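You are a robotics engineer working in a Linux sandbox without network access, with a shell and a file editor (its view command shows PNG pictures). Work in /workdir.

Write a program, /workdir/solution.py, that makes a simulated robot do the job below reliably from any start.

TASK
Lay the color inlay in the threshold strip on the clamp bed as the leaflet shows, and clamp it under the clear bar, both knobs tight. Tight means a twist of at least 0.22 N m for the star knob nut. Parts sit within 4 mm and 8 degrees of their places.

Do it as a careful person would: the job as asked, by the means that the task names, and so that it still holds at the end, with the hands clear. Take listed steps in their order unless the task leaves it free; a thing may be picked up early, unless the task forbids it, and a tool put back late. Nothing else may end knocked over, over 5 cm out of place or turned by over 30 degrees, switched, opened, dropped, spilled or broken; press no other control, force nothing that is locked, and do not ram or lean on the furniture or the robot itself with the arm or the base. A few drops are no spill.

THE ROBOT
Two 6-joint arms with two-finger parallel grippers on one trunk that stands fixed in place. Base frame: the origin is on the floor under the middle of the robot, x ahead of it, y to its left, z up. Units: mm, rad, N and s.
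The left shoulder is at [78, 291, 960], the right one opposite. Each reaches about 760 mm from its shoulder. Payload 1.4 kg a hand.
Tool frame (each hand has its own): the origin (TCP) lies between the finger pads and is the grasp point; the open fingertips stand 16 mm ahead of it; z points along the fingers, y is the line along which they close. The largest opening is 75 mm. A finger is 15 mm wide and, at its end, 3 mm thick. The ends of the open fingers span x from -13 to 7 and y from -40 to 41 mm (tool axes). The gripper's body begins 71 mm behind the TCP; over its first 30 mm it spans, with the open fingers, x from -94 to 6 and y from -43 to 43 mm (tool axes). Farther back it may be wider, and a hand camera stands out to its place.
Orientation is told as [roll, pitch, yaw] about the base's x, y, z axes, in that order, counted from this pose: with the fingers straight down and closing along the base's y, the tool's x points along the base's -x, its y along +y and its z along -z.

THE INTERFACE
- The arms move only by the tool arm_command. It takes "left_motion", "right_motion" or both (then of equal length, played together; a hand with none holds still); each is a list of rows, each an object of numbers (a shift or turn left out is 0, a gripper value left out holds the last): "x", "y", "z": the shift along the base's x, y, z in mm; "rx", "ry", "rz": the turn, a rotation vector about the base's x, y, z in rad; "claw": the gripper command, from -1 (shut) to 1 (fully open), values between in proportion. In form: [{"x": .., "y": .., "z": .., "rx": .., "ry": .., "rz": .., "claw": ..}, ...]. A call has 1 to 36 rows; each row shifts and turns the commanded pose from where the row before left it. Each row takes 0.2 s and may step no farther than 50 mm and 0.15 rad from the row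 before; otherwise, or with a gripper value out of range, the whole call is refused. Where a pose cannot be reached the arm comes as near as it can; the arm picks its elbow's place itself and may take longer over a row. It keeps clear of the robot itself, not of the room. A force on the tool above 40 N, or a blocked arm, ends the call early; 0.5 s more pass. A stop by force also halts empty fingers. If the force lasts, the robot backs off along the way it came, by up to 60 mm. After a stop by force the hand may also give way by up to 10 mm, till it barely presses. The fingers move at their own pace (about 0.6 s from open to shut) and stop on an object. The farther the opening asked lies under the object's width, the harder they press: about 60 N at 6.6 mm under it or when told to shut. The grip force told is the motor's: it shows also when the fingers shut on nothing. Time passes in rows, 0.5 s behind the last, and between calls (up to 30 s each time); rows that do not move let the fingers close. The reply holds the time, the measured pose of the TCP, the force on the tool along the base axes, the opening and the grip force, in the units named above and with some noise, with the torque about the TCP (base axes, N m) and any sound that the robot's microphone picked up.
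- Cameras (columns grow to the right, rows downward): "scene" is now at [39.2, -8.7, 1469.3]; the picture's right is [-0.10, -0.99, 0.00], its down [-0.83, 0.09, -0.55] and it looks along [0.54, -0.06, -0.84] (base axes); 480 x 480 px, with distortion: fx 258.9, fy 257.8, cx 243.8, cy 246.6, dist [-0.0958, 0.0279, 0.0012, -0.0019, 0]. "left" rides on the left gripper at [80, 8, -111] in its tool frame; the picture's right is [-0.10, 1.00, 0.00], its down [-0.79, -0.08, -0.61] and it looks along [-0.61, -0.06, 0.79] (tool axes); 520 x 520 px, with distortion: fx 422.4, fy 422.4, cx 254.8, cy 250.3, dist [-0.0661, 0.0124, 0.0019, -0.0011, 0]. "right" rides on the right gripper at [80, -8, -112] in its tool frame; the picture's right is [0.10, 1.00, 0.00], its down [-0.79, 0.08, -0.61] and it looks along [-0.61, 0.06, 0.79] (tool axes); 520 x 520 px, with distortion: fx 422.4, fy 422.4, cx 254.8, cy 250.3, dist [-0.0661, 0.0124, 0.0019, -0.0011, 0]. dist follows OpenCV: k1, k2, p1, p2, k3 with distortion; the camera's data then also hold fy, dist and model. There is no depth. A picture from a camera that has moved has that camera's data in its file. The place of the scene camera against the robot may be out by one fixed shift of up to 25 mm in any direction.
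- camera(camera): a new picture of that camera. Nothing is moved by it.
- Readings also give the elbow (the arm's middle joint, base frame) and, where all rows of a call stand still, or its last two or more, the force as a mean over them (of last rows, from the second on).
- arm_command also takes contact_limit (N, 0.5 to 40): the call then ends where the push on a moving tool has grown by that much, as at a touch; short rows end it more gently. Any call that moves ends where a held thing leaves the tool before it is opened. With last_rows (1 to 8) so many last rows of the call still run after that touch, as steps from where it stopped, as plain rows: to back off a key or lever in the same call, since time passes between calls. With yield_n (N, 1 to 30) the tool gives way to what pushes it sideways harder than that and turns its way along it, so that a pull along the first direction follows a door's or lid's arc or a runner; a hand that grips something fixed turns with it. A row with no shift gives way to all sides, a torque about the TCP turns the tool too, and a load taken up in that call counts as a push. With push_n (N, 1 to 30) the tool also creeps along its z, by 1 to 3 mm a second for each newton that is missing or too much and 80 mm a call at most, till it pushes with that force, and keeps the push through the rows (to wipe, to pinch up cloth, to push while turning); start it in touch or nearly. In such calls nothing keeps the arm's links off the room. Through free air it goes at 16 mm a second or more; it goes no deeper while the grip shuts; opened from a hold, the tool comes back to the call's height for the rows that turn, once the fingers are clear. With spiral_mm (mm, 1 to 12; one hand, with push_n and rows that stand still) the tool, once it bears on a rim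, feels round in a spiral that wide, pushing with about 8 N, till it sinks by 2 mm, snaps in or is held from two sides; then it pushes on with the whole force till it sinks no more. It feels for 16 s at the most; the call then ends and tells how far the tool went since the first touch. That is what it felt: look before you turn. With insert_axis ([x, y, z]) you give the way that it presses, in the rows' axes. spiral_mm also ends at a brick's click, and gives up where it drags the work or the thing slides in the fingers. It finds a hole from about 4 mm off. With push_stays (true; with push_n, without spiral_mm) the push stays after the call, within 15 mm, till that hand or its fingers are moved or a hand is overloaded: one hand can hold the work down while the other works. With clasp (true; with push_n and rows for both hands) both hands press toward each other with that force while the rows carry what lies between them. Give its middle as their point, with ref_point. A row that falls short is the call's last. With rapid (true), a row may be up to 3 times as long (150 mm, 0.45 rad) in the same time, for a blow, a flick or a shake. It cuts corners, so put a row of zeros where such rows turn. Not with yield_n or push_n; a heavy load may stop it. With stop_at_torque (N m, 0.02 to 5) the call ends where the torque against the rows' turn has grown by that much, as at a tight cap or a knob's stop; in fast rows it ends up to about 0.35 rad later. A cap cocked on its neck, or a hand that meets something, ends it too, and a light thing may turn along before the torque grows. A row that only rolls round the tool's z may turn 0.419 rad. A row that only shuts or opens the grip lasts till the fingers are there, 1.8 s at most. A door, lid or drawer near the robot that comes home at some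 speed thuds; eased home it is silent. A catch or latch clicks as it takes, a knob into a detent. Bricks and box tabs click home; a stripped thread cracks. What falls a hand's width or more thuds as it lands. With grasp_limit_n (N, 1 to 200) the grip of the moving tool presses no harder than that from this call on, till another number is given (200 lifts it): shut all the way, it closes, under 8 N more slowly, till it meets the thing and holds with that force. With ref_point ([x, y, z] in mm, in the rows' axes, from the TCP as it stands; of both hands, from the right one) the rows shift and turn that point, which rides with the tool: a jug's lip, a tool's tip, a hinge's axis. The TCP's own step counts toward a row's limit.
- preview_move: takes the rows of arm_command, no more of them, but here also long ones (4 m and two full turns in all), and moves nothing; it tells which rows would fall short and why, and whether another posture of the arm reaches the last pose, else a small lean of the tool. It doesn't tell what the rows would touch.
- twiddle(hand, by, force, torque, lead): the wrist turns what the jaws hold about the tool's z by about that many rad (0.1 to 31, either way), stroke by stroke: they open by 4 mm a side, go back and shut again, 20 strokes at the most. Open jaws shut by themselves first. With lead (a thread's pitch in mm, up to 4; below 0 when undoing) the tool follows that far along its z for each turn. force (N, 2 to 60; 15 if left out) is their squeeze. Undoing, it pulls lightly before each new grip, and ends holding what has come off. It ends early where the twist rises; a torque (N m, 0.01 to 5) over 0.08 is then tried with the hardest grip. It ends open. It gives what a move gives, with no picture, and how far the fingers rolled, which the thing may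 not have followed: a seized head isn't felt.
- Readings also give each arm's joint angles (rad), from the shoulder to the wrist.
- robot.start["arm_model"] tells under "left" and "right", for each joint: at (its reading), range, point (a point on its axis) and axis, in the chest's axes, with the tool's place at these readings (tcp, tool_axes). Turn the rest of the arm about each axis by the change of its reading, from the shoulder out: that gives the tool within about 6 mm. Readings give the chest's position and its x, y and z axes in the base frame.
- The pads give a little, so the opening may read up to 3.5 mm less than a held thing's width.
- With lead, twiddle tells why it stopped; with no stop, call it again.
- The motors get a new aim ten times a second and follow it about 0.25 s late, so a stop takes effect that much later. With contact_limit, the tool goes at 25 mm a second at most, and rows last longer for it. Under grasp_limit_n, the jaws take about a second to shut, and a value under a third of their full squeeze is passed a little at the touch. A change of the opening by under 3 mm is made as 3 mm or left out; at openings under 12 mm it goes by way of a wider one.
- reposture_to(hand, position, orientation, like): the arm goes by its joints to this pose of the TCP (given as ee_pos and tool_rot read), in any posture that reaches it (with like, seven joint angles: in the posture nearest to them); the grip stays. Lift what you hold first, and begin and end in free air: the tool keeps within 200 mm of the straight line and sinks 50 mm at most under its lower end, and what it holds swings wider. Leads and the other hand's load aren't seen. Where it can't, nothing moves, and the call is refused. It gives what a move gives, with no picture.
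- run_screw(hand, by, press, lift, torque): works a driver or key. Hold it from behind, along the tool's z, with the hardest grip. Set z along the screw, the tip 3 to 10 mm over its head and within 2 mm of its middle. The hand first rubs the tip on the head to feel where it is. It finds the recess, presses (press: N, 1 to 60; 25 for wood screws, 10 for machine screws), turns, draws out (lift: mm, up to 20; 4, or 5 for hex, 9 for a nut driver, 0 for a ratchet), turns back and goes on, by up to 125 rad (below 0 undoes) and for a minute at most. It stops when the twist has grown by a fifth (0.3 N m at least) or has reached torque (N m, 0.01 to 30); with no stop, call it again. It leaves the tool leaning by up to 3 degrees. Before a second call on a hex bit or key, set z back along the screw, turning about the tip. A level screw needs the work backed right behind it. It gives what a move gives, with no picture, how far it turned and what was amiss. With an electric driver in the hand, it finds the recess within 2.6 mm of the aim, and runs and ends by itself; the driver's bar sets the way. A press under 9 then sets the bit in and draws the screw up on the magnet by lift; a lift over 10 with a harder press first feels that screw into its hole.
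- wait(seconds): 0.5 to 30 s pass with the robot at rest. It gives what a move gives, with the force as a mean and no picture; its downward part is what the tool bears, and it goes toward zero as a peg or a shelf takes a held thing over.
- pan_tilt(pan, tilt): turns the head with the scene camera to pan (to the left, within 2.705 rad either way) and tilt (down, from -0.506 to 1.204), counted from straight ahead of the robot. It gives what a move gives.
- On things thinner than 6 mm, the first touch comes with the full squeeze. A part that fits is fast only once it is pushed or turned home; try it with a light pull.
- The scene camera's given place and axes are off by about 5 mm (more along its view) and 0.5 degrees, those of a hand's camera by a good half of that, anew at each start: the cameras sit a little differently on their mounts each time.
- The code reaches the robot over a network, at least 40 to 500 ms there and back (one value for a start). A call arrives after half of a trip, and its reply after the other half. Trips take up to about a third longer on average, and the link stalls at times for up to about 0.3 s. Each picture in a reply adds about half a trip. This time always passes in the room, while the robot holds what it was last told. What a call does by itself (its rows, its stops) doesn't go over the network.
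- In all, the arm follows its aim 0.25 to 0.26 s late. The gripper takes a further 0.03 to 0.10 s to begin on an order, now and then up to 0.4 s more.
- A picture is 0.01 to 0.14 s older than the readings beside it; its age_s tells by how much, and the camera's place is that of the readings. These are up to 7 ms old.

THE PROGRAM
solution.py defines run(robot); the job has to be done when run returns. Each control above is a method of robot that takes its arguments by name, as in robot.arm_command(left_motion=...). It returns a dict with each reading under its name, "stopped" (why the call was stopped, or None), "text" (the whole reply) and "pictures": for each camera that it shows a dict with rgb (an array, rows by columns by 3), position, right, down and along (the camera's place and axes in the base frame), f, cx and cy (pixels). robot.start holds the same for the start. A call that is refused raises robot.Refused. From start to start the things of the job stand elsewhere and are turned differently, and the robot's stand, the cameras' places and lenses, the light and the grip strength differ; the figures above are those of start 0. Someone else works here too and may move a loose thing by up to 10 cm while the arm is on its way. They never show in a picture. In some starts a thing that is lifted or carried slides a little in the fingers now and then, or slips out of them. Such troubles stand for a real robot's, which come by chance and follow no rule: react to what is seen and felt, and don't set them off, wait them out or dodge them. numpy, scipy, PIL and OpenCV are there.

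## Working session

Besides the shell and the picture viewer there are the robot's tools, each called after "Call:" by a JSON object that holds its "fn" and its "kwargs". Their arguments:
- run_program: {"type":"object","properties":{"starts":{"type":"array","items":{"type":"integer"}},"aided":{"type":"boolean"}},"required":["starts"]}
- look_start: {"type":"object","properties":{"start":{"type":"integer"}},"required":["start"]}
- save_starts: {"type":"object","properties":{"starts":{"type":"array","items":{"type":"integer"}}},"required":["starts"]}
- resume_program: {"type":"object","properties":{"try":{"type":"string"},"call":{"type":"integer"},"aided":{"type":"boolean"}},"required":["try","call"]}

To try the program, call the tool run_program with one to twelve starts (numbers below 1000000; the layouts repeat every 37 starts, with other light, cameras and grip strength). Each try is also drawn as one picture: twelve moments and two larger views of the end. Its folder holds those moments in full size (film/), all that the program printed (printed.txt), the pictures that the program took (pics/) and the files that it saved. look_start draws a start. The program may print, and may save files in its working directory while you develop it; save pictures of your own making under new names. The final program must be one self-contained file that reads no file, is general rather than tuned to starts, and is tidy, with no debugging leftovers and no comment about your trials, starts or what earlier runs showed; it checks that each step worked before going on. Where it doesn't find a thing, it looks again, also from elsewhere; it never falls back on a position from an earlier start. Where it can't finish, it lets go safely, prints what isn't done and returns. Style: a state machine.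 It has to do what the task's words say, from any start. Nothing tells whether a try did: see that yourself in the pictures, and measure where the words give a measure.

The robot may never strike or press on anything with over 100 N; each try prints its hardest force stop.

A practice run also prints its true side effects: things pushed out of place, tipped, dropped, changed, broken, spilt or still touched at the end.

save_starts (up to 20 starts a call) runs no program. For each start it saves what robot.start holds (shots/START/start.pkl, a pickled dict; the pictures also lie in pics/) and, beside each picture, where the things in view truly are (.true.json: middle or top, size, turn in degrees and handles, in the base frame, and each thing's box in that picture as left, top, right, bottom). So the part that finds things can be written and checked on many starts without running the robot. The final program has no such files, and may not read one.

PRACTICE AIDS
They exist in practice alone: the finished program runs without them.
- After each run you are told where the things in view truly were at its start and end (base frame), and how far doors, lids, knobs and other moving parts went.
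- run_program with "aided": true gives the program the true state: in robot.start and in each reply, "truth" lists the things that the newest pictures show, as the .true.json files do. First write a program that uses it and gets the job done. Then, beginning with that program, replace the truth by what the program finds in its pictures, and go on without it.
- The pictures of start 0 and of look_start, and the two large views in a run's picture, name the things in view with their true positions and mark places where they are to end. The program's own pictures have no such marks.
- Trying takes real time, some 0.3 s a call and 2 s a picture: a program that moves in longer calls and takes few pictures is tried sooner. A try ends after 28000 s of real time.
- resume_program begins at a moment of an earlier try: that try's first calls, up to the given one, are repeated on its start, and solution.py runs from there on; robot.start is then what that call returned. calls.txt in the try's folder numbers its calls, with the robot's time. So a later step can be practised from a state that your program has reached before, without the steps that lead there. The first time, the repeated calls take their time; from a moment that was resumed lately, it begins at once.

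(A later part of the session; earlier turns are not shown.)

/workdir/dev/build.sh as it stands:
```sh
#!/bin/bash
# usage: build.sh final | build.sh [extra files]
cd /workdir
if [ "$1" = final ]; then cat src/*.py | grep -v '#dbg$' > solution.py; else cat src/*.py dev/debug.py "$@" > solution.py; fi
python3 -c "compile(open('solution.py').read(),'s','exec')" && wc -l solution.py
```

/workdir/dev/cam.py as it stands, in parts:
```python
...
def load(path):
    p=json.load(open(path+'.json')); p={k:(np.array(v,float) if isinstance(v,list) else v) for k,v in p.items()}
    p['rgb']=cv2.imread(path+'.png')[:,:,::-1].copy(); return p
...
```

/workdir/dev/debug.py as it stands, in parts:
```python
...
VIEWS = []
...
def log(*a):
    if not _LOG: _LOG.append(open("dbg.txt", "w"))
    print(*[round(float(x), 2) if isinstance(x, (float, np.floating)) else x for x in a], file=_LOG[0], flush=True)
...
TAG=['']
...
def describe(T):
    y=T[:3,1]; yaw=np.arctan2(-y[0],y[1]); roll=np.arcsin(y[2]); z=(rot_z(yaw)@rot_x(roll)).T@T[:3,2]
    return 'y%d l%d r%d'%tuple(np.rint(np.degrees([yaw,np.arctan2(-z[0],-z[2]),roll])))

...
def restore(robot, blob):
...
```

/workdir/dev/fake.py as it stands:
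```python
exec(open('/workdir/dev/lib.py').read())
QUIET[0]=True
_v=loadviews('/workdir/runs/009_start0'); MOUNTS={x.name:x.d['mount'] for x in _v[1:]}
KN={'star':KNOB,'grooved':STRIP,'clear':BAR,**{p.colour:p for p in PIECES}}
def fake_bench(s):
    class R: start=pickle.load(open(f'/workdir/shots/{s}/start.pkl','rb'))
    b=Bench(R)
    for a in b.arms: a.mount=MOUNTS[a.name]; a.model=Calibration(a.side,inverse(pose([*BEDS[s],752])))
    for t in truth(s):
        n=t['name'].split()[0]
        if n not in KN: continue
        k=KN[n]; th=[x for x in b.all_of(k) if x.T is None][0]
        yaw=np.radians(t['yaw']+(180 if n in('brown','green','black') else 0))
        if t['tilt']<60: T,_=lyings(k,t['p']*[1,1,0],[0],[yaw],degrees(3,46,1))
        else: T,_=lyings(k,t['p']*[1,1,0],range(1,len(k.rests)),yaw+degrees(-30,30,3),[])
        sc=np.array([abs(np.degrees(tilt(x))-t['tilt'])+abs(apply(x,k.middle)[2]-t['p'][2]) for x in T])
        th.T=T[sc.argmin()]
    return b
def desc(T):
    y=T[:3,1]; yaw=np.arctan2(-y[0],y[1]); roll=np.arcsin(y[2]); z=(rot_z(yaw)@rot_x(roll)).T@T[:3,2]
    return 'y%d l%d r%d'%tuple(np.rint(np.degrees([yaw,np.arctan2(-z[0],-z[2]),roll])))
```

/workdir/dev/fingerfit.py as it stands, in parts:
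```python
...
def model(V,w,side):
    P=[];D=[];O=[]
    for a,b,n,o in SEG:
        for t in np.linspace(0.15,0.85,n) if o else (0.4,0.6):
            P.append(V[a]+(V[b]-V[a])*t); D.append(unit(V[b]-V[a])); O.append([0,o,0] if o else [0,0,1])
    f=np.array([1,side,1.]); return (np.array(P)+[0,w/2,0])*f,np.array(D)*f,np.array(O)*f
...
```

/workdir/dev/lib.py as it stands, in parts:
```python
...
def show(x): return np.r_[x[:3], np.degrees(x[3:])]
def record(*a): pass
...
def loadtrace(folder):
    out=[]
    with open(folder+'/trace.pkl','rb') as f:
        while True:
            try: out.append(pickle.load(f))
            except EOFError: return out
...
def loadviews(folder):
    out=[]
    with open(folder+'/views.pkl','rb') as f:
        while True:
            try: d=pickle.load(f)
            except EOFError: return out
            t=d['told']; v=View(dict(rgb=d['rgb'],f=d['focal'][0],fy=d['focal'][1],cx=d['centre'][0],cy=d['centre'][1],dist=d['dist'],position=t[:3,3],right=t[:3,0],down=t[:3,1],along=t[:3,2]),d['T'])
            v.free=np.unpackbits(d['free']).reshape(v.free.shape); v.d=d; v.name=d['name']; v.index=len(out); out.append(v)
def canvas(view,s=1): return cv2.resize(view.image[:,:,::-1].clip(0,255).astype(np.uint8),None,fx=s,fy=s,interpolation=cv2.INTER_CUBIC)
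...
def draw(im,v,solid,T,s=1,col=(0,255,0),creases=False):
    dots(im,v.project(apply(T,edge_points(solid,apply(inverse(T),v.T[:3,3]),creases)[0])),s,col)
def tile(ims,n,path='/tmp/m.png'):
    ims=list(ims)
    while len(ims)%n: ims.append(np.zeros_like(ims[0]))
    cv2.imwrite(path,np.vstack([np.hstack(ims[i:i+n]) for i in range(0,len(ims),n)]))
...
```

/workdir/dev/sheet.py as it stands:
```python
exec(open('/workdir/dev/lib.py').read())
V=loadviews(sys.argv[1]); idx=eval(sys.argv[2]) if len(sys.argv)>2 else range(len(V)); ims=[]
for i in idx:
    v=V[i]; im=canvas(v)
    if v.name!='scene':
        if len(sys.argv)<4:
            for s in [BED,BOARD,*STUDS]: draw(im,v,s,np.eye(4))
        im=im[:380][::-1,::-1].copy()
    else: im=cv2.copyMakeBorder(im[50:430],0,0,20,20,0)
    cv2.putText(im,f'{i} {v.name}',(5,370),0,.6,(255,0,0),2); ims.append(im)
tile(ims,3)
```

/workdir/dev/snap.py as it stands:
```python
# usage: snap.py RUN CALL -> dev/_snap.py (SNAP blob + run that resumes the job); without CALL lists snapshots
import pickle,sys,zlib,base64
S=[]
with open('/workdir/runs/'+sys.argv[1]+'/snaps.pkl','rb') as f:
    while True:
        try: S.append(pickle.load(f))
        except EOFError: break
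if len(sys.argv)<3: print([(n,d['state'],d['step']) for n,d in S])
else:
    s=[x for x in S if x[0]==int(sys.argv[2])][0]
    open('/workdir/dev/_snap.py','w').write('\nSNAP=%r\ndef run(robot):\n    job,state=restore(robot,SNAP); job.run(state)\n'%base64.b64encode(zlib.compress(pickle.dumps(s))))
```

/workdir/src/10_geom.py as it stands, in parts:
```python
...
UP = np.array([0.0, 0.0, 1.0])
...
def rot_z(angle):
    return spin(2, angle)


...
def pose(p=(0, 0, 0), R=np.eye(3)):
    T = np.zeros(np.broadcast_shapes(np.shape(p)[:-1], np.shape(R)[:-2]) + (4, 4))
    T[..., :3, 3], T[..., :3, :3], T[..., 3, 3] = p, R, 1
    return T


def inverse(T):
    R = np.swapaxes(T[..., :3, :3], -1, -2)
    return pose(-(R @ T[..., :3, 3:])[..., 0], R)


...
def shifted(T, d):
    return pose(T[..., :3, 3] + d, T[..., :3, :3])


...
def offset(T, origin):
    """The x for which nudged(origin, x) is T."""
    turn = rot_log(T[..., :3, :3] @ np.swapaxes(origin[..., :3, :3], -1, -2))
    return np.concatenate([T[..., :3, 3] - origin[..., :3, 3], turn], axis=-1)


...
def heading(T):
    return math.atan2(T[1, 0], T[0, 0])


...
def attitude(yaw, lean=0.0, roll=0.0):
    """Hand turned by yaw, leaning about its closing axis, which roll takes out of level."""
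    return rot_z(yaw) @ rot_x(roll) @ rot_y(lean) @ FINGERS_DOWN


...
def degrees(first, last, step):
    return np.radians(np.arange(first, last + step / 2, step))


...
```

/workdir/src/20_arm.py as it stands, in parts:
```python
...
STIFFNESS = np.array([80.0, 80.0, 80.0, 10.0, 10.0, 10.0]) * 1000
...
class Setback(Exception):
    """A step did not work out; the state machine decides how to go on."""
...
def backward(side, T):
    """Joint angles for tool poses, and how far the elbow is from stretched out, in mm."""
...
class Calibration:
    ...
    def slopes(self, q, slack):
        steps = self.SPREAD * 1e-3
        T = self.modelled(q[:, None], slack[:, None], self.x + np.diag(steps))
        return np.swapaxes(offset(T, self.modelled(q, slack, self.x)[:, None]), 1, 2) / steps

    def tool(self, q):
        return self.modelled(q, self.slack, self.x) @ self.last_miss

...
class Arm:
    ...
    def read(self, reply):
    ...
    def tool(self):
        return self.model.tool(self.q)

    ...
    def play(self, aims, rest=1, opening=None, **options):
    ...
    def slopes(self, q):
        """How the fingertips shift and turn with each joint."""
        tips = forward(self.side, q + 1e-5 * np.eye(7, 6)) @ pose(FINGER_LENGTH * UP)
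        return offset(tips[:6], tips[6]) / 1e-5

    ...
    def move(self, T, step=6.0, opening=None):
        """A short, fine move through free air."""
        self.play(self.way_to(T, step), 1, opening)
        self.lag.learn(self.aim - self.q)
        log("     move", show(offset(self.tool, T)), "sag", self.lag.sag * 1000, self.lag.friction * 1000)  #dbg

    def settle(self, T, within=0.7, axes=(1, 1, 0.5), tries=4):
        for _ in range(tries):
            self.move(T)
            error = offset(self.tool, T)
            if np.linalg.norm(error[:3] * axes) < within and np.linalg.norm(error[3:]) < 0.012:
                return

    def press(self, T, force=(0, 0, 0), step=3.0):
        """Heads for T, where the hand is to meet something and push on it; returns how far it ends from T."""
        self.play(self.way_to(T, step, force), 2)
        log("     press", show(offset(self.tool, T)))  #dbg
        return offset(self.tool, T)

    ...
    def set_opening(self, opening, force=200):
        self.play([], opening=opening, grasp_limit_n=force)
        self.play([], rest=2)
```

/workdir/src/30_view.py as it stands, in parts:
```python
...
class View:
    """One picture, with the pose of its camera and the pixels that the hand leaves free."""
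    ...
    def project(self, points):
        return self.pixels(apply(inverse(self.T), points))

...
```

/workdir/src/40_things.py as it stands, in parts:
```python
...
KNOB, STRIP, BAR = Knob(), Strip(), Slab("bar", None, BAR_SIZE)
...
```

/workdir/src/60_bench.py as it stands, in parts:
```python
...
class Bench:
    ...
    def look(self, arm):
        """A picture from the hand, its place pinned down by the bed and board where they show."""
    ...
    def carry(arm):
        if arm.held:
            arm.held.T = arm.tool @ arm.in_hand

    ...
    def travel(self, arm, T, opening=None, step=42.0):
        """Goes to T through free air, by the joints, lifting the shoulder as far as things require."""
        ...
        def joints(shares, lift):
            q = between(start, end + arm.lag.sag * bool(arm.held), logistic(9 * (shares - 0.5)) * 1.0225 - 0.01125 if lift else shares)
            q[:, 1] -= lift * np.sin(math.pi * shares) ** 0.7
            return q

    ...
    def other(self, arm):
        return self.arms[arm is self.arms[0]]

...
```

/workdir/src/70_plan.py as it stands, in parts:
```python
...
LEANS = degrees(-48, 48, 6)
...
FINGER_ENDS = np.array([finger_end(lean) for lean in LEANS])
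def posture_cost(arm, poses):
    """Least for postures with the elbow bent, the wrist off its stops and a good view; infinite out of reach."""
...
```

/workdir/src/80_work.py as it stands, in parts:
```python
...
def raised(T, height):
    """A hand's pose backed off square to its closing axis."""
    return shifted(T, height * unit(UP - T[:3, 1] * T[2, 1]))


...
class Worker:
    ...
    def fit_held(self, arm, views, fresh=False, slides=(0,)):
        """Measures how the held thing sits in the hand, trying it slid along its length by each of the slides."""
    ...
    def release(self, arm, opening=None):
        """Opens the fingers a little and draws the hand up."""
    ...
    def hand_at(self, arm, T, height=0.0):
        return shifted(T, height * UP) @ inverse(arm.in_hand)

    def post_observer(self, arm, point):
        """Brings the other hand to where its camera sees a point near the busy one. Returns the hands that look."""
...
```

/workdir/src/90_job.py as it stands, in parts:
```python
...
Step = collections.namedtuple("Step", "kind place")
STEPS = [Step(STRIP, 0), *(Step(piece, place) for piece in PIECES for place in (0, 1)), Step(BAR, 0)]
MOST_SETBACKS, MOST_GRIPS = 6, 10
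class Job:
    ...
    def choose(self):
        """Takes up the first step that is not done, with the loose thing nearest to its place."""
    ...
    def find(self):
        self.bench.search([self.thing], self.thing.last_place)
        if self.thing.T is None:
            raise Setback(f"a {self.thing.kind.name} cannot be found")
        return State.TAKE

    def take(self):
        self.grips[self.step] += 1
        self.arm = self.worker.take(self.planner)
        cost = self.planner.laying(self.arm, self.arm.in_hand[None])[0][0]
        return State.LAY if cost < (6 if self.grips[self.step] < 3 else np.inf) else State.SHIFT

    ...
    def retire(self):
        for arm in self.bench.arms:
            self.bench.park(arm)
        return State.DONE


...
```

```bash
cd /workdir && n=$(grep -n "STATE FIND ('bar'" runs/019_start5/dbg.txt | head -1 | cut -d: -f1); tail -n +$n runs/019_start5/dbg.txt | cut -c1-170 | tail -n +61 | grep -v "  move"; python3 dev/sheet.py runs/019_start5 "[93,96,97,98,99,-1]" plain
```

```text
     press [ 0.8  0.4  5.9  0.  -0.4  0. ]
  ends [ 152.9   -0.9   18.1 -147.1   -1.    18.1]
look 106 right (0.91, 197) at [ -44.  -168.4  159.2] moved [ 0.3  0.7 -0.   0.  -0.1  0. ]
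look 107 left (1.0, 83) at [-1.9 29.7 89.2] moved [ 0.6  0.2 -0.9  0.1 -0.1  0. ]
look 108 right (0.92, 206) at [ -44.  -168.4  159.2] moved [ 0.3  0.7 -0.1  0.  -0.   0. ]
  held 0.86 185 moved [ 1.1  0.8 -0.4 -0.   0.   0.5] opening 34.1
  over [ 0.2 -0.6 25.5  0.   0.  -0.2]
     press [ 1.  -1.4  6.6 -0.5 -0.5 -0.2]
  ends [ 145.8   -1.5   17.7 -154.1   -0.7   20.5]
look 109 right (0.89, 193) at [ -44.  -168.3  159.2] moved [ 0.3  0.7 -0.1  0.  -0.   0. ]
look 110 left (1.0, 83) at [-3.3 27.3 87.4] moved [ 0.  -0.1 -0.8  0.1 -0.1 -0.1]
look 111 right (0.9, 197) at [ -44.  -168.2  159.1] moved [ 0.3  0.7 -0.2  0.  -0.   0. ]
  held 0.85 184 moved [ 0.6  0.1  0.2 -0.1 -0.4  0. ] opening 34.1
  over [-1.4 -3.8 23.8  0.2  0.5 -0.1]
     press [ 1.7 -0.5  7.1 -0.4 -0.4  0.1]
  ends [ 149.4   -3.7   18.5 -150.6   -4.1   20.7]
look 112 right (0.91, 201) at [ -44.  -168.1  159.1] moved [ 0.3  0.7 -0.2  0.  -0.   0. ]
look 113 left (1.0, 83) at [-3.  31.6 88.6] moved [ 0.7  0.3 -0.4  0.  -0.1  0. ]
look 114 right (0.91, 205) at [ -43.9 -168.1  159. ] moved [ 0.3  0.7 -0.2  0.  -0.   0. ]
  held 0.82 175 moved [-1.3 -0.1  0.   0.  -0.3 -0. ] opening 33.8
  over [-0.6  1.6 24.7  0.   0.2  0.3]
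     press [ 0.6  1.2 -1.6  0.3 -0.5  0.1]
  ends [ 151.3    1.4   11.2 -148.7    1.1    9.7]
     press [ 0.8  1.3 -0.6  0.3 -0.3  0.2]
  ends [ 151.4    1.6    0.  -148.6    0.4   -1.6]
look 115 left (1.0, 74) at [-3.5 30.8 64.1] moved [ 0.7 -0.2  0.6  0.  -0.2 -0. ]
look 116 right (0.87, 156) at [ -44.  -168.1  159. ] moved [ 0.2  0.7 -0.2  0.  -0.   0. ]
  held 0.88 191 moved [ 0.5  0.  -0.4  0.1  0.3  0.1] opening 33.8
  ends [ 150.6    1.2    0.6 -149.4    0.9    0.7]
STATE CHECK ('bar', 0) call 543 t=1237
look 117 left (0.92, 121) at [ -6.9  30.3 107. ] moved [ 0.4 -0.7 -0.   0.  -0.1  0. ]
STATE CHOOSE ('bar', 0) call 544 t=1237
STATE RETIRE None call 544 t=1237
```

View /tmp/m.png

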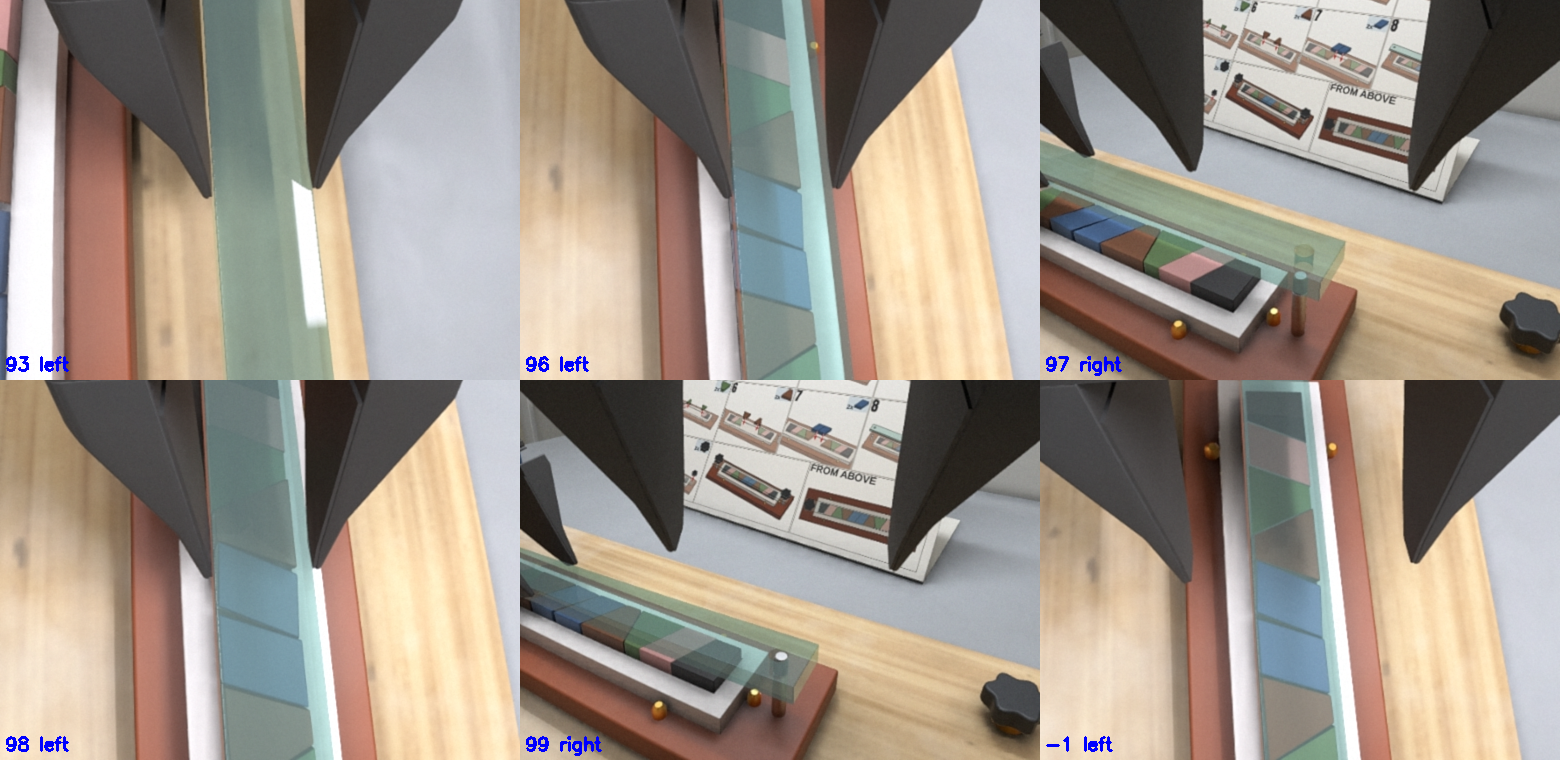

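```bash
cd /workdir
python3 - <<'E'
def sub(f,a,b,n=1):
    s=open(f).read(); assert a in s,(f,a); open(f,'w').write(s.replace(a,b) if n==0 else s.replace(a,b,n))
sub('/workdir/src/90_job.py',"Step(BAR, 0)]","Step(BAR, 0), Step(KNOB, 0), Step(KNOB, 1)]")
E
cat > dev/t_knob.py <<'E'

def tr(arm, bench, what):
    r=bench.robot.camera(camera=arm.name); 
    record(View(r["pictures"][arm.name]),"scene")
    r=bench.robot.camera(camera=bench.other(arm).name); record(View(r["pictures"][bench.other(arm).name]),"scene")
    log(what, len(VIEWS), [(t["centre"],t["yaw"],t["tilt"]) for t in r.get("truth",[]) if "knob" in t["name"]], "tool", arm.tool[:3,3], "open", arm.opening)
def curve(arm, poses, force=(0,0,0)):
    q,ok=arm.model.joints(np.array(poses))
    if not ok.all(): raise Setback("no reach")
    ahead=np.diff(np.vstack([arm.q,q]),axis=0); ahead[0]=ahead[1]
    drag=arm.lag.friction*np.clip(ahead/0.002,-1,1)
    return [x+arm.lag.sag+d+arm.slopes(x)[:,:3]@force/STIFFNESS for x,d in zip(q,drag)]
def about(T, centre, angles, lead=1.25):
    return [pose(centre+UP*lead*a/math.tau, rot_z(a))@pose(-centre)@T for a in angles]
def twist(arm):
    J=arm.slopes(arm.q); w=np.linalg.solve(J, (arm.aim-arm.q-arm.lag.sag-arm.lag.drag)*STIFFNESS); return np.r_[w[:3], w[3:]/10]
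def run(robot):
    job,state=restore(robot,SNAP); b=job.bench; w=job.worker
    job.choose(); job.find(); goal=job.planner.goal
    arm=w.take(job.planner); centre=goal[:3,3]
    th=degrees(0,-350,-10); H=pose(centre,rot_z(th))@inverse(arm.in_hand); c=posture_cost(arm,H); q=arm.model.joints(H)[0]
    log("cost",c); log("roll",q[:,5])
    best=min(range(36),key=lambda k: sum(c[(k+i)%36] for i in range(13))+ (99 if abs(q[k,5]-q[(k+12)%36,5])>3 else 0))
    goal=pose(centre,rot_z(th[best])); log("start",describe(H[best]))
    b.travel(arm,w.hand_at(arm,goal,25))
    lookers=w.post_observer(arm,centre+10*UP)
    arm.move(w.hand_at(arm,goal,8))
    w.fit_held(arm,[b.look(l) for l in lookers])
    arm.settle(w.hand_at(arm,goal,3),0.6); tr(arm,b,"hover")
    TAG[0]="k"
    arm.press(w.hand_at(arm,goal,-1),-2*UP); b.carry(arm); log("on",show(offset(arm.held.T,goal))); tr(arm,b,"pressed")
    T=w.hand_at(arm,goal,-1)
    for a0 in (0,-40,-80):
        arm.play(curve(arm,about(T,centre,degrees(a0,a0-40,-5)),-2*UP),2); b.carry(arm)
        log("turned",show(offset(arm.held.T,goal)),"M",arm.moment*100,"tw",twist(arm)); tr(arm,b,"t")
    T=arm.tool
    log("pull",show(arm.press(T,3*UP))); tr(arm,b,"pulled")
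    arm.press(T)
    tr(arm,b,"end")
E
python3 dev/snap.py 019_start5 544 && dev/build.sh dev/_snap.py dev/t_knob.py
```

```text
2124 solution.py
```

Call:
{"fn": "resume_program", "kwargs": {"try": "019_start5", "call": 544, "aided": true}}

```text
start 5: the program ran to its end; ended at 1320 s after 42 calls; force stops 0; side effects: il knob is still touched; picture: runs/020_start5/film.png
truly, at the start (base frame, mm): grooved threshold strip middle [338.0, 91.0, 757.0], turned 90.0 degrees; blue inlay piece middle [428.0, 342.0, 758.0], turned -26.0 degrees; blue inlay piece middle [574.0, -265.0, 758.0], turned -108.0 degrees; brown inlay piece middle [446.0, -298.0, 758.0], turned -145.0 degrees; brown inlay piece middle [509.0, -241.0, 758.0], turned -178.0 degrees; green inlay piece middle [381.0, -132.0, 758.0], turned 78.0 degrees; green inlay piece middle [609.0, 323.0, 758.0], turned 34.0 degrees; pink inlay piece middle [535.0, 474.0, 758.0], turned -86.0 degrees; pink inlay piece middle [471.0, 485.0, 756.0], turned -110.0 degrees; black inlay piece middle [510.0, 303.0, 758.0], turned 70.0 degrees; black inlay piece middle [330.0, -362.0, 746.0], turned 77.0 degrees; clear pressure bar middle [617.0, 80.0, 758.0], turned -90.0 degrees; star knob nut middle [544.0, 409.0, 763.0], turned 45.0 degrees; star knob nut middle [590.0, -197.0, 763.0], turned 148.0 degrees; folded crew t-shirt middle [521.0, -709.0, 769.0], turned -89.0 degrees; folded crew t-shirt middle [538.0, -704.0, 749.0], turned -91.0 degrees
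truly, at the end (base frame, mm): grooved threshold strip middle [517.0, 81.0, 778.0], turned 90.0 degrees; blue inlay piece middle [517.0, 94.0, 787.0], turned -93.0 degrees; blue inlay piece middle [517.0, 68.0, 787.0], turned 90.0 degrees; brown inlay piece middle [517.0, 44.0, 787.0], turned -89.0 degrees; brown inlay piece middle [517.0, 118.0, 787.0], turned 90.0 degrees; green inlay piece middle [517.0, 19.0, 787.0], turned -90.0 degrees; green inlay piece middle [517.0, 142.0, 787.0], turned 90.0 degrees; pink inlay piece middle [517.0, 165.0, 787.0], turned -90.0 degrees; pink inlay piece middle [517.0, -4.0, 787.0], turned 90.0 degrees; black inlay piece middle [517.0, 186.0, 787.0], turned 90.0 degrees; black inlay piece middle [517.0, -25.0, 787.0], turned -90.0 degrees; clear pressure bar middle [517.0, 81.0, 799.0], turned -90.0 degrees; star knob nut middle [517.0, 232.0, 823.0], turned 170.0 degrees; star knob nut middle [590.0, -197.0, 763.0], turned 148.0 degrees; inlay clamp bed middle [517.0, 80.0, 782.0], turned -90.0 degrees; inlay parts board middle [497.0, 80.0, 746.0], turned -90.0 degrees
```

```bash
cd /workdir && cut -c1-260 runs/020_start5/dbg.txt | grep -v "  move"; ls runs/020_start5; tail -5 runs/020_start5/calls.txt; python3 - <<'E'
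exec(open('/workdir/dev/lib.py').read())
V=loadviews('runs/020_start5'); print(len(V))
tile([canvas(V[i])[:380][::-1,::-1] for i in (1,2,3,4,7,8)],3)
for d in loadtrace('runs/020_start5')[-2:]: print(d['text'])
E
```

```text
plan knob left 0.32 True y106 l0 r0 [ 25.7 328.2  34.8] 46.71
look 0 left (1.0, 45) at [ 28.7 325.3  85.4] moved [ 0.5 -0.1  0.3  0.  -0.  -0. ]
  found knob 15.88 0.94 [ 27.7 329.6  11.4] 43.9 0.0
plan knob left 0.34 True y104 l0 r0 [ 28.  328.4  34.7] 46.71
     press [-0.7  0.1 -1.1 -0.   0.1  0. ]
     press [ 0.8  0.7  0.6  0.1 -0.2  0. ]
  at grip [ 1.5  1.5  1.   0.3 -0.3 -0. ]
  closed 34.1 [ 0.7  1.8  0.8  0.3 -0.3 -0.1]
look 1 left (1.0, 44) at [ 29.2 331.1  64.1] moved [ 0.  -0.1  0.1 -0.   0.1 -0. ]
  held 0.6 29 moved [ 0.2 -0.9  0.3  0.4  1.   0.7] opening 34.1
cost [0.  0.  0.  0.2 0.3 0.4 0.5 0.5 0.5 0.4 0.3 0.1 0.  0.  0.  0.  0.  0.  0.  0.5 inf inf inf inf inf inf inf inf inf inf inf inf 0.2 0.  0.  0. ]
roll [ 1.2  1.   0.9  0.7  0.5  0.4  0.2  0.  -0.1 -0.3 -0.4 -0.6 -0.8 -0.9 -1.1 -1.3 -1.4 -1.6 -1.8 -2.  -2.1 -2.3 -2.5 -2.7 -2.9 -3.1  3.   2.8  2.6  2.4  2.2  2.1  1.9  1.7  1.5  1.4]
start y-9 l-1 r0
look 2 left (0.98, 137) at [ -0.3 152.5 104.3] moved [-0.8  0.7 -0.3 -0.   0.1  0.1]
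look 3 right (1.0, 230) at [-18.5  -9.5 177.9] moved [ 1.  -2.   0.8  0.1  0.2 -0.1]
  held 0.56 62 moved [-0.9  0.1  0.9 -0.8 -1.6 -0.3] opening 34.1
hover 6 [([519.0, 232.0, 828.0], -70.0, 0), ([590.0, -197.0, 763.0], 148.0, 0)] tool [  0.2 152.  100.7] open 34.1
     press [-0.2 -0.4 -0.3  0.   0.  -0.1]
on [-0.3 -0.4 -1.3  0.   0.  -0.1]
pressed 8 [([517.0, 232.0, 824.0], -70.0, 0), ([590.0, -197.0, 763.0], 148.0, 0)] tool [ -0.2 151.9  95.9] open 34.1
turned [  0.7  -0.2  -1.2  -0.2  -0.  -39.7] M [  8. -15.   2.] tw [ -14.5    3.    -5.2  -69.7 -375.8  -41.7]
t 10 [([517.0, 232.0, 823.0], -110.0, 0), ([590.0, -197.0, 763.0], 148.0, 0)] tool [  0.9 152.2  96. ] open 34.1
turned [  0.1  -0.5  -1.4  -0.4  -0.4 -80. ] M [ 2. 22.  6.] tw [  4.1  -1.7  -1.2  45.2 109.3  23.2]
t 12 [([517.0, 232.0, 823.0], -150.0, 0), ([590.0, -197.0, 763.0], 148.0, 0)] tool [  0.2 152.1  95.8] open 34.1
turned [  -0.3   -0.4   -1.7   -0.4    0.2 -119.8] M [ -7. -16.   3.] tw [  -7.1    1.6   -3.4  -39.5 -194.5  -36.1]
t 14 [([517.0, 232.0, 823.0], 170.0, 0), ([590.0, -197.0, 763.0], 148.0, 0)] tool [ -0.  151.8  95.4] open 34.1
     press [ 0.5  0.3  1.4  0.1  0.1 -0. ]
pull [ 0.5  0.3  1.4  0.1  0.1 -0. ]
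pulled 16 [([517.0, 232.0, 823.0], 170.0, 0), ([590.0, -197.0, 763.0], 148.0, 0)] tool [  0.5 152.1  96.8] open 34.1
     press [ 0.4 -0.1  0.9  0.   0.2 -0.3]
end 18 [([517.0, 232.0, 823.0], 170.0, 0), ([590.0, -197.0, 763.0], 148.0, 0)] tool [  0.4 151.7  96.4] open 34.1
calls.txt
dbg.txt
film
film.png
pics
printed.txt
solution.py
trace.pkl
views.pkl
582 1314.9 s camera
583 1315.5 s camera
584 1318.5 s arm_command
585 1318.9 s camera
586 1319.5 s camera
18
t: 1314.5
left_ee_pos: [516.2, 229.4, 854.1]
left_tool_rot: [0.044, 0.042, -2.206]
left_wrist_force: [-1.5, 1.5, -3.8]
left_mean force: [-1.92, 0.96, -3.99]
left_moment: [-0.03, -0.19, 0.03]
left_grip_width: 34.1
left_finger_force: 16.2
left_joint angles: [0.25, 0.688, 0.0, 1.412, 0.986, 1.593, -1.957]
left_elbow: [241.9, 254.0, 1163.9]
right_ee_pos: [502.2, 76.2, 926.8]
right_tool_rot: [-0.054, -0.763, 1.475]
right_wrist_force: [0.6, -0.1, 0.8]
right_mean force: [0.59, -0.19, 0.01]
right_moment: [0.02, 0.0, -0.02]
right_grip_width: 74.4
right_finger_force: 0.0
right_joint angles: [0.606, 0.883, 0.0, 0.883, 0.784, 1.056, -0.688]
right_elbow: [243.8, -171.9, 1127.0]
left joints allow a turn about the tool's z of: [0.0, -4.189]
chest position: [-0.2, 0.0, 959.8]
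chest axes: [[1.0, 0.0, -0.0001], [0.0, 1.0, 0.0], [0.0001, 0.0, 1.0]]
head pan, tilt: [0.026, 1.094]
t: 1318.5
left_ee_pos: [516.1, 229.0, 853.6]
left_tool_rot: [0.044, 0.04, -2.21]
left_wrist_force: [0.1, -0.4, -0.9]
left_mean force: [0.66, -0.38, -0.63]
left_moment: [0.02, -0.05, -0.02]
left_grip_width: 34.1
left_finger_force: 15.9
left_joint angles: [0.25, 0.688, 0.0, 1.414, 0.984, 1.59, -1.962]
left_elbow: [241.9, 254.0, 1163.9]
right_ee_pos: [502.2, 76.2, 926.8]
right_tool_rot: [-0.054, -0.763, 1.475]
right_wrist_force: [0.6, -0.2, -0.2]
right_mean force: [0.0, -0.05, 0.24]
right_moment: [0.01, 0.02, -0.02]
right_grip_width: 74.4
right_finger_force: 0.1
right_joint angles: [0.606, 0.883, 0.0, 0.883, 0.784, 1.056, -0.688]
right_elbow: [243.8, -171.9, 1127.0]
left joints allow a turn about the tool's z of: [0.0, -4.189]
chest position: [-0.2, 0.0, 959.8]
chest axes: [[1.0, 0.0, 0.0], [0.0, 1.0, 0.0], [0.0, 0.0, 1.0]]
head pan, tilt: [0.026, 1.094]
```

View /tmp/m.png

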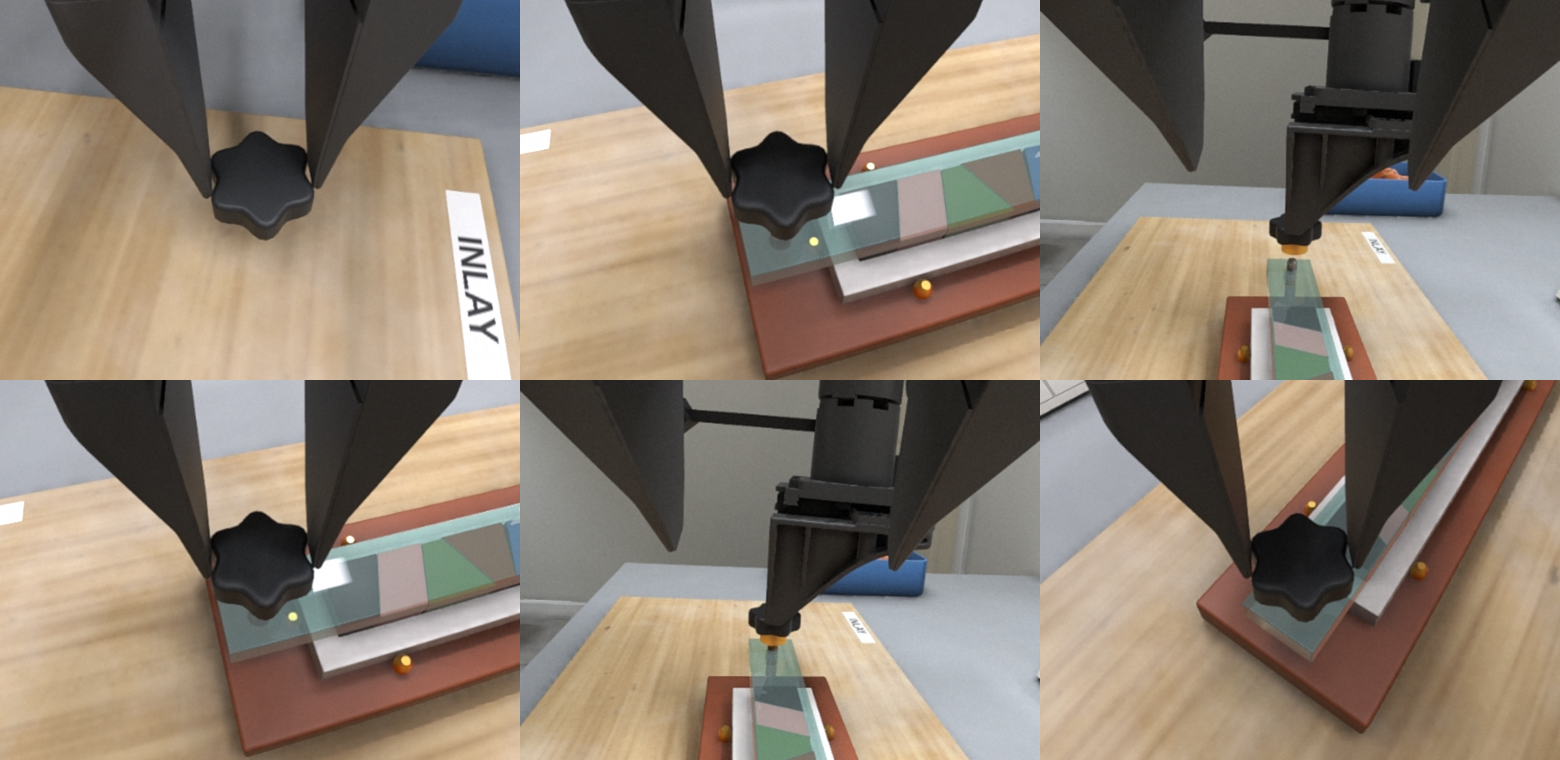

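```bash
cd /workdir && python3 - <<'E'
exec(open('/workdir/dev/lib.py').read())
np.set_printoptions(precision=2)
for d in loadtrace('runs/020_start5')[-7:]: print((d['aim']-d['q']-d['sag']-d['drag'])*1000, d['sag']*1000, d['F'], d['M'], (d['q']-d['j'])*1000)
V=loadviews('runs/020_start5')
ims=[]
for i,c in ((0,None),(1,(258,195)),(3,(265,140))):
    v=V[i]
    if c is None: c=v.project(np.array([27.7,329.6,15])).astype(int)
    s=4; im=canvas(v,s); im=(255*(im/255.)**0.55).astype(np.uint8)
    if i==0:
        for so in KNOB.edged: draw(im,v,so,pose((27.7,329.6,0),rot_z(np.radians(43.9))),s,creases=True)
    ims.append(im[(c[1]-65)*s:(c[1]+65)*s,(c[0]-65)*s:(c[0]+65)*s][::-1,::-1])
tile(ims,3)
E
```

```text
[-1.37 -5.16 11.16 -7.23 -2.49 -0.74] [ 4.93 -6.01 11.74 -1.95  2.78  5.75] [ 0.2  0.  -0.6] [-0.01  0.03  0.  ] [ 0.92 -0.68  2.74 -0.5  -0.06 -1.14]
[-0.46 11.86  1.06 -4.23 -0.04  0.26] [ 4.34 -8.35 16.48 -5.21  1.73  5.4 ] [-0.8  0.6  0.8] [0.02 0.13 0.03] [ 0.37 -0.38  0.55  0.31 -2.09  0.31]
[  1.59   4.64  18.34 -10.39  -3.58  -3.29] [ 4.34 -8.35 16.48 -5.21  1.73  5.4 ] [1.  0.5 1.1] [ 0.08 -0.15  0.02] [-0.63 -1.56  2.49 -2.61  0.67 -0.04]
[ 3.27 14.4   1.57  4.7  -0.91  4.28] [ 4.34 -8.35 16.48 -5.21  1.73  5.4 ] [ 1.1 -0.1  0.2] [0.02 0.22 0.06] [ 0.07 -0.73  1.17 -0.38 -1.62 -1.84]
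[ 1.72  5.   16.49 -2.7  -9.1  -2.67] [ 4.34 -8.35 16.48 -5.21  1.73  5.4 ] [0.2 0.5 0.6] [-0.07 -0.16  0.03] [ 0.81  1.21 -0.52 -0.43  0.06  0.19]
[  2.97 -11.06   0.97 -17.68   9.72  -1.2 ] [ 4.34 -8.35 16.48 -5.21  1.73  5.4 ] [-1.5  1.5 -3.8] [-0.03 -0.19  0.03] [-0.44  0.06 -0.46 -0.59  0.12 -0.99]
[  2.96 -11.52   9.28 -13.01   2.2    4.35] [ 4.34 -8.35 16.48 -5.21  1.73  5.4 ] [ 0.1 -0.4 -0.9] [ 0.02 -0.05 -0.02] [-0.43  0.53 -1.61  0.77  1.05  0.13]
```

View /tmp/m.png

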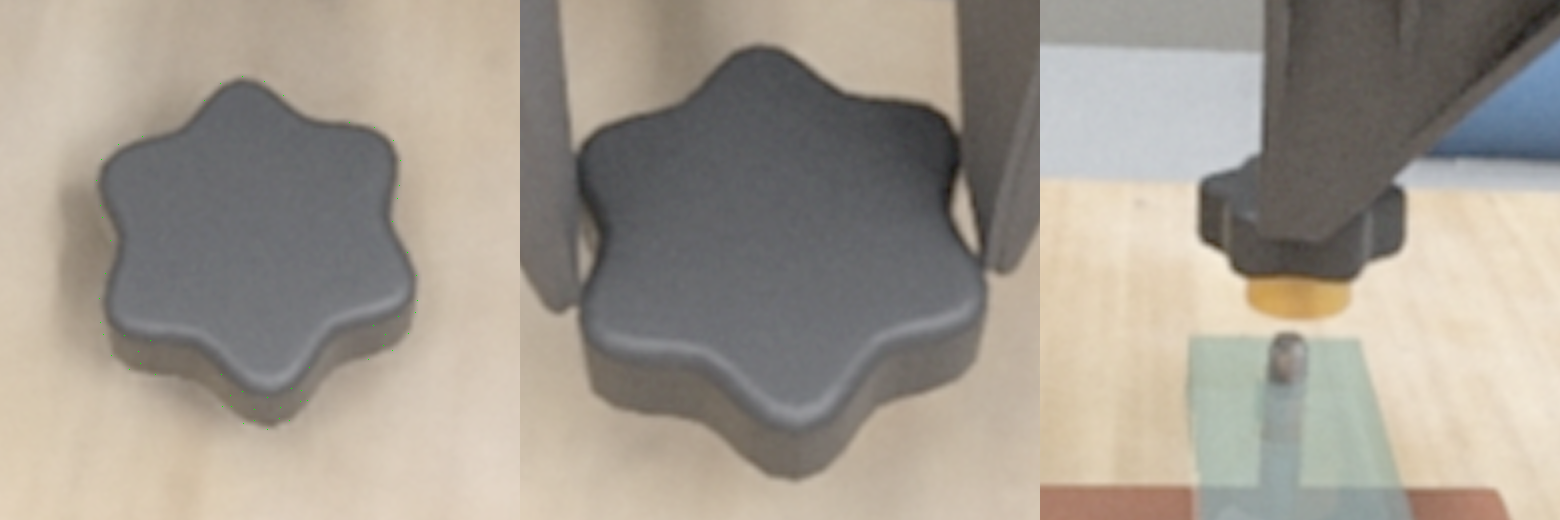

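```bash
cd /workdir && python3 - <<'E'
s=open('dev/t_knob.py').read()
s=s[:s.index('def twist')]+'''
def truthk(arm,b):
    r=b.robot.camera(camera=arm.name); record(View(r["pictures"][arm.name]),"scene")
    return [(t["centre"],t["yaw"],t["tilt"]) for t in r.get("truth",[]) if "knob" in t["name"] and t["centre"][2]>790]
def put(job, offsets):
    b=job.bench; w=job.worker
    job.choose(); job.find(); goal=job.planner.goal
    arm=w.take(job.planner); centre=goal[:3,3]
    th=degrees(0,-350,-10); H=pose(centre,rot_z(th))@inverse(arm.in_hand); c=posture_cost(arm,H); q=arm.model.joints(H)[0]
    best=min(range(36),key=lambda k: sum(c[(k+i)%36] for i in range(13))+ (99 if abs(q[k,5]-q[(k+12)%36,5])>3 else 0))
    goal=pose(centre,rot_z(th[best])); log("start",describe(H[best]))
    b.travel(arm,w.hand_at(arm,goal,25))
    arm.move(w.hand_at(arm,goal,8)); w.fit_held(arm,[b.look(arm)])
    for off in offsets:
        g=shifted(goal,off)
        arm.move(w.hand_at(arm,g,8))
        arm.settle(w.hand_at(arm,g,3),0.6); log("hover",off,truthk(arm,b))
        arm.press(w.hand_at(arm,g,-1),-2*UP); b.carry(arm); log("on",show(offset(arm.held.T,goal)),truthk(arm,b))
        T=w.hand_at(arm,g,-1)
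        arm.play(curve(arm,about(T,g[:3,3],degrees(0,-120,-5)),-2*UP),2); b.carry(arm)
        log("turned",show(offset(arm.held.T,goal)),"M",arm.moment*100,truthk(arm,b))
        T=arm.tool; e=arm.press(T,3*UP); log("pull",show(e),truthk(arm,b))
        if e[2]<4: break
    arm.press(T); k=arm.held; w.release(arm); k.laid=True; job.done[job.step]=k
    return arm,k,centre
def screw(job,arm,k,centre,lean,most):
    b=job.bench; li=int(np.argmin(abs(LEANS-lean)))
    def hand(yaw,z): return pose((*centre[:2],z+11),rot_z(yaw))@pose(-FINGER_ENDS[li],attitude(0,LEANS[li]))
    yaws=heading(k.T)+degrees(0,300,60)
    def cost(y):
        H=np.array([hand(y+a,centre[2]) for a in degrees(0,-120,-10)]); q=arm.model.joints(H)[0]
        return posture_cost(arm,H).max()+99*(abs(np.diff(q[:,5])).max()>1)
    y0=min(yaws,key=cost); log("stroke",np.degrees(y0),cost(y0)); z=centre[2]-1.5
    b.travel(arm,raised(hand(y0,z),30),52); b.look(arm); arm.move(hand(y0,z+5)); arm.move(hand(y0,z))
    for n in range(30):
        arm.set_opening(0,12); o=arm.opening; m0=arm.moment
        try:
            arm.play(curve(arm,about(hand(y0,z),centre,degrees(0,-120,-5)),-0.5*UP),1,stop_at_torque=0.1)
        except Setback as e:
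            log("stop",n,describe(arm.tool),"M",arm.moment*100,arm.opening,truthk(arm,b)); break
        z-=1.25/3
        log(" s",n,o,arm.opening,show(offset(arm.tool,hand(y0-math.tau/3,z))),"M",m0*100,arm.moment*100,truthk(arm,b) if n%3==0 else "")
        arm.play([],1,52)
        arm.play(curve(arm,about(hand(y0,z),centre,degrees(-120,0,7.5),0)),1)
    TAG[0]="t"
    arm.play([],3); log("rest",describe(arm.tool),"M",arm.moment*100)
    arm.set_opening(0,200); T=arm.tool; log("hard",describe(arm.tool),"M",arm.moment*100,arm.opening,truthk(arm,b))
    for a in range(2,60,2):
        arm.play(curve(arm,about(T,centre,np.radians([-a+1,-a]))),3)
        log("  a",a,show(offset(arm.tool,T)),"M",arm.moment*100,arm.opening,truthk(arm,b) if a%6==0 else "")
        if arm.moment[2]>most: break
    TAG[0]=""
    job.worker.release(arm,55); log("end",truthk(arm,b))
def run(robot):
    job,state=restore(robot,SNAP)
    screw(job,*put(job,[(0,0,0)]),np.radians(-24),0.35)
    screw(job,*put(job,[(5,0,0),(4,0,0),(3,0,0),(2,0,0),(1,0,0),(0,0,0)]),0,2.0)
    job.retire()
'''
open('dev/t_knob.py','w').write(s)
E
dev/build.sh dev/_snap.py dev/t_knob.py
```

```text
2157 solution.py
```

Call:
{"fn": "resume_program", "kwargs": {"try": "019_start5", "call": 544, "aided": true}}

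```text
start 5: the program crashed; ended at 1271 s after 15 calls; force stops 0; side effects: il knob is still touched; picture: runs/021_start5/film.png
truly, at the start (base frame, mm): grooved threshold strip middle [338.0, 91.0, 757.0], turned 90.0 degrees; blue inlay piece middle [428.0, 342.0, 758.0], turned -26.0 degrees; blue inlay piece middle [574.0, -265.0, 758.0], turned -108.0 degrees; brown inlay piece middle [446.0, -298.0, 758.0], turned -145.0 degrees; brown inlay piece middle [509.0, -241.0, 758.0], turned -178.0 degrees; green inlay piece middle [381.0, -132.0, 758.0], turned 78.0 degrees; green inlay piece middle [609.0, 323.0, 758.0], turned 34.0 degrees; pink inlay piece middle [535.0, 474.0, 758.0], turned -86.0 degrees; pink inlay piece middle [471.0, 485.0, 756.0], turned -110.0 degrees; black inlay piece middle [510.0, 303.0, 758.0], turned 70.0 degrees; black inlay piece middle [330.0, -362.0, 746.0], turned 77.0 degrees; clear pressure bar middle [617.0, 80.0, 758.0], turned -90.0 degrees; star knob nut middle [544.0, 409.0, 763.0], turned 45.0 degrees; star knob nut middle [590.0, -197.0, 763.0], turned 148.0 degrees; folded crew t-shirt middle [521.0, -709.0, 769.0], turned -89.0 degrees; folded crew t-shirt middle [538.0, -704.0, 749.0], turned -91.0 degrees
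truly, at the end (base frame, mm): grooved threshold strip middle [517.0, 81.0, 778.0], turned 90.0 degrees; blue inlay piece middle [517.0, 94.0, 787.0], turned -94.0 degrees; blue inlay piece middle [516.0, 68.0, 787.0], turned 90.0 degrees; brown inlay piece middle [517.0, 44.0, 787.0], turned -89.0 degrees; brown inlay piece middle [517.0, 119.0, 787.0], turned 90.0 degrees; green inlay piece middle [517.0, 19.0, 787.0], turned -90.0 degrees; green inlay piece middle [516.0, 142.0, 787.0], turned 90.0 degrees; pink inlay piece middle [517.0, 165.0, 787.0], turned -90.0 degrees; pink inlay piece middle [517.0, -4.0, 787.0], turned 90.0 degrees; black inlay piece middle [517.0, 186.0, 787.0], turned 90.0 degrees; black inlay piece middle [517.0, -25.0, 787.0], turned -90.0 degrees; clear pressure bar middle [516.0, 81.0, 799.0], turned -90.0 degrees; star knob nut middle [542.0, 409.0, 790.0], turned 44.0 degrees; star knob nut middle [590.0, -197.0, 763.0], turned 148.0 degrees; towel middle [683.0, 605.0, 763.0], its own corners [[764.0, 627.0, 761.0], [606.0, 673.0, 745.0], [593.0, 592.0, 745.0], [763.0, 543.0, 779.0]], 23% lying open; towel tub middle [682.0, 608.0, 770.0], turned -90.0 degrees
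Traceback (most recent call last):
  File "solution.py", line 2155, in run
    screw(job,*put(job,[(0,0,0)]),np.radians(-24),0.35)
               ~~~^^^^^^^^^^^^^^^
  File "solution.py", line 2111, in put
    b.travel(arm,w.hand_at(arm,goal,25))
    ~~~~~~~~^^^^^^^^^^^^^^^^^^^^^^^^^^^^
  File "solution.py", line 1359, in travel
    raise Setback(f"the {arm.name} arm does not reach there")
<run_path>.Setback: the left arm does not reach there
```

```bash
cd /workdir && cut -c1-200 runs/021_start5/dbg.txt | grep -v -E "  move|  press|^look|^plan|at grip"
```

```text
  found knob 15.64 0.93 [ 27.8 329.5  11.4] 44.45 0.0
  closed 34.4 [-1.3  0.5 -1.5  0.3  0.4 -0.2]
  held 0.62 28 moved [-0.   1.3  1.   0.1 -0.8  0.1] opening 34.4
start y-10 l0 r0
```

```bash
cd /workdir && cat >> dev/fake.py <<'E'
def snap_bench(run,call):
    s=int(run.split('start')[1]); b=fake_bench(s%37)
    with open(f'/workdir/runs/{run}/snaps.pkl','rb') as f:
        while True:
            n,d=pickle.load(f)
            if n==call: break
    b.bed_redness,b.wood=d["red"],d["wood"]
    for t,x in zip(b.things,d["things"]): t.__dict__.update(x)
    for a,x in zip(b.arms,d["arms"]):
        a.model.__dict__.update(x["model"]); a.lag.__dict__.update(x["lag"]); a.__dict__.update(x["own"]); a.held=None if x["held"] is None else b.things[x["held"]]
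    return b
E
python3 - <<'E'
exec(open('/workdir/dev/fake.py').read())
np.set_printoptions(precision=2)
b=snap_bench('019_start5',544); a=b.arms[0]
print(a.model.x[a.model.DRIFT].reshape(7,3), a.model.x[:6], a.model.x[18:24])
for z in (95,100,105,110,115,120,125,130):
    T=pose((0,152.3,z),attitude(np.radians(-10))); print(z,a.model.joints(T), backward(a.side,inverse(a.model.base)@T))
E
```

```text
[[ -0.23   0.09  -0.41]
 [  0.6   -0.68   0.22]
 [ -0.36   0.46  -0.35]
 [  0.17  -0.55   0.46]
 [ -0.06  -0.08  -0.62]
 [  0.7    1.32  -0.93]
 [-11.    -0.08  -2.19]] [-0.    0.01 -0.    0.06 -0.02 -0.06] [13.97  8.89  5.    0.01 -0.02  0.  ]
95 (array([0.16, 1.04, 0.78, 1.26, 1.58, 0.04]), np.True_) (array([ 0.14,  1.08,  0.7 ,  1.36,  1.57, -0.04]), np.float64(13.71171040653985))
100 (array([0.16, 1.04, 0.75, 1.29, 1.58, 0.04]), np.True_) (array([ 0.14,  1.08,  0.68,  1.39,  1.57, -0.04]), np.float64(12.356096787690092))
105 (array([0.16, 1.05, 0.71, 1.32, 1.58, 0.04]), np.True_) (array([ 0.14,  1.08,  0.65,  1.41,  1.57, -0.04]), np.float64(10.954641025078672))
110 (array([0.16, 1.06, 0.67, 1.35, 1.58, 0.04]), np.True_) (array([ 0.14,  1.08,  0.62,  1.43,  1.57, -0.04]), np.float64(9.50772347172341))
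115 (array([0.16, 1.08, 0.61, 1.39, 1.58, 0.04]), np.True_) (array([ 0.14,  1.09,  0.59,  1.46,  1.57, -0.04]), np.float64(8.015732417479512))
120 (array([0.16, 1.12, 0.52, 1.44, 1.58, 0.04]), np.True_) (array([ 0.14,  1.1 ,  0.56,  1.49,  1.57, -0.04]), np.float64(6.479063631621102))
125 (array([0.16, 1.25, 0.24, 1.59, 1.58, 0.04]), np.False_) (array([ 0.14,  1.11,  0.52,  1.52,  1.57, -0.04]), np.float64(4.898119906424313))
130 (array([0.16, 1.24, 0.24, 1.6 , 1.58, 0.04]), np.False_) (array([ 0.14,  1.13,  0.47,  1.55,  1.57, -0.04]), np.float64(3.2733106027645817))
```

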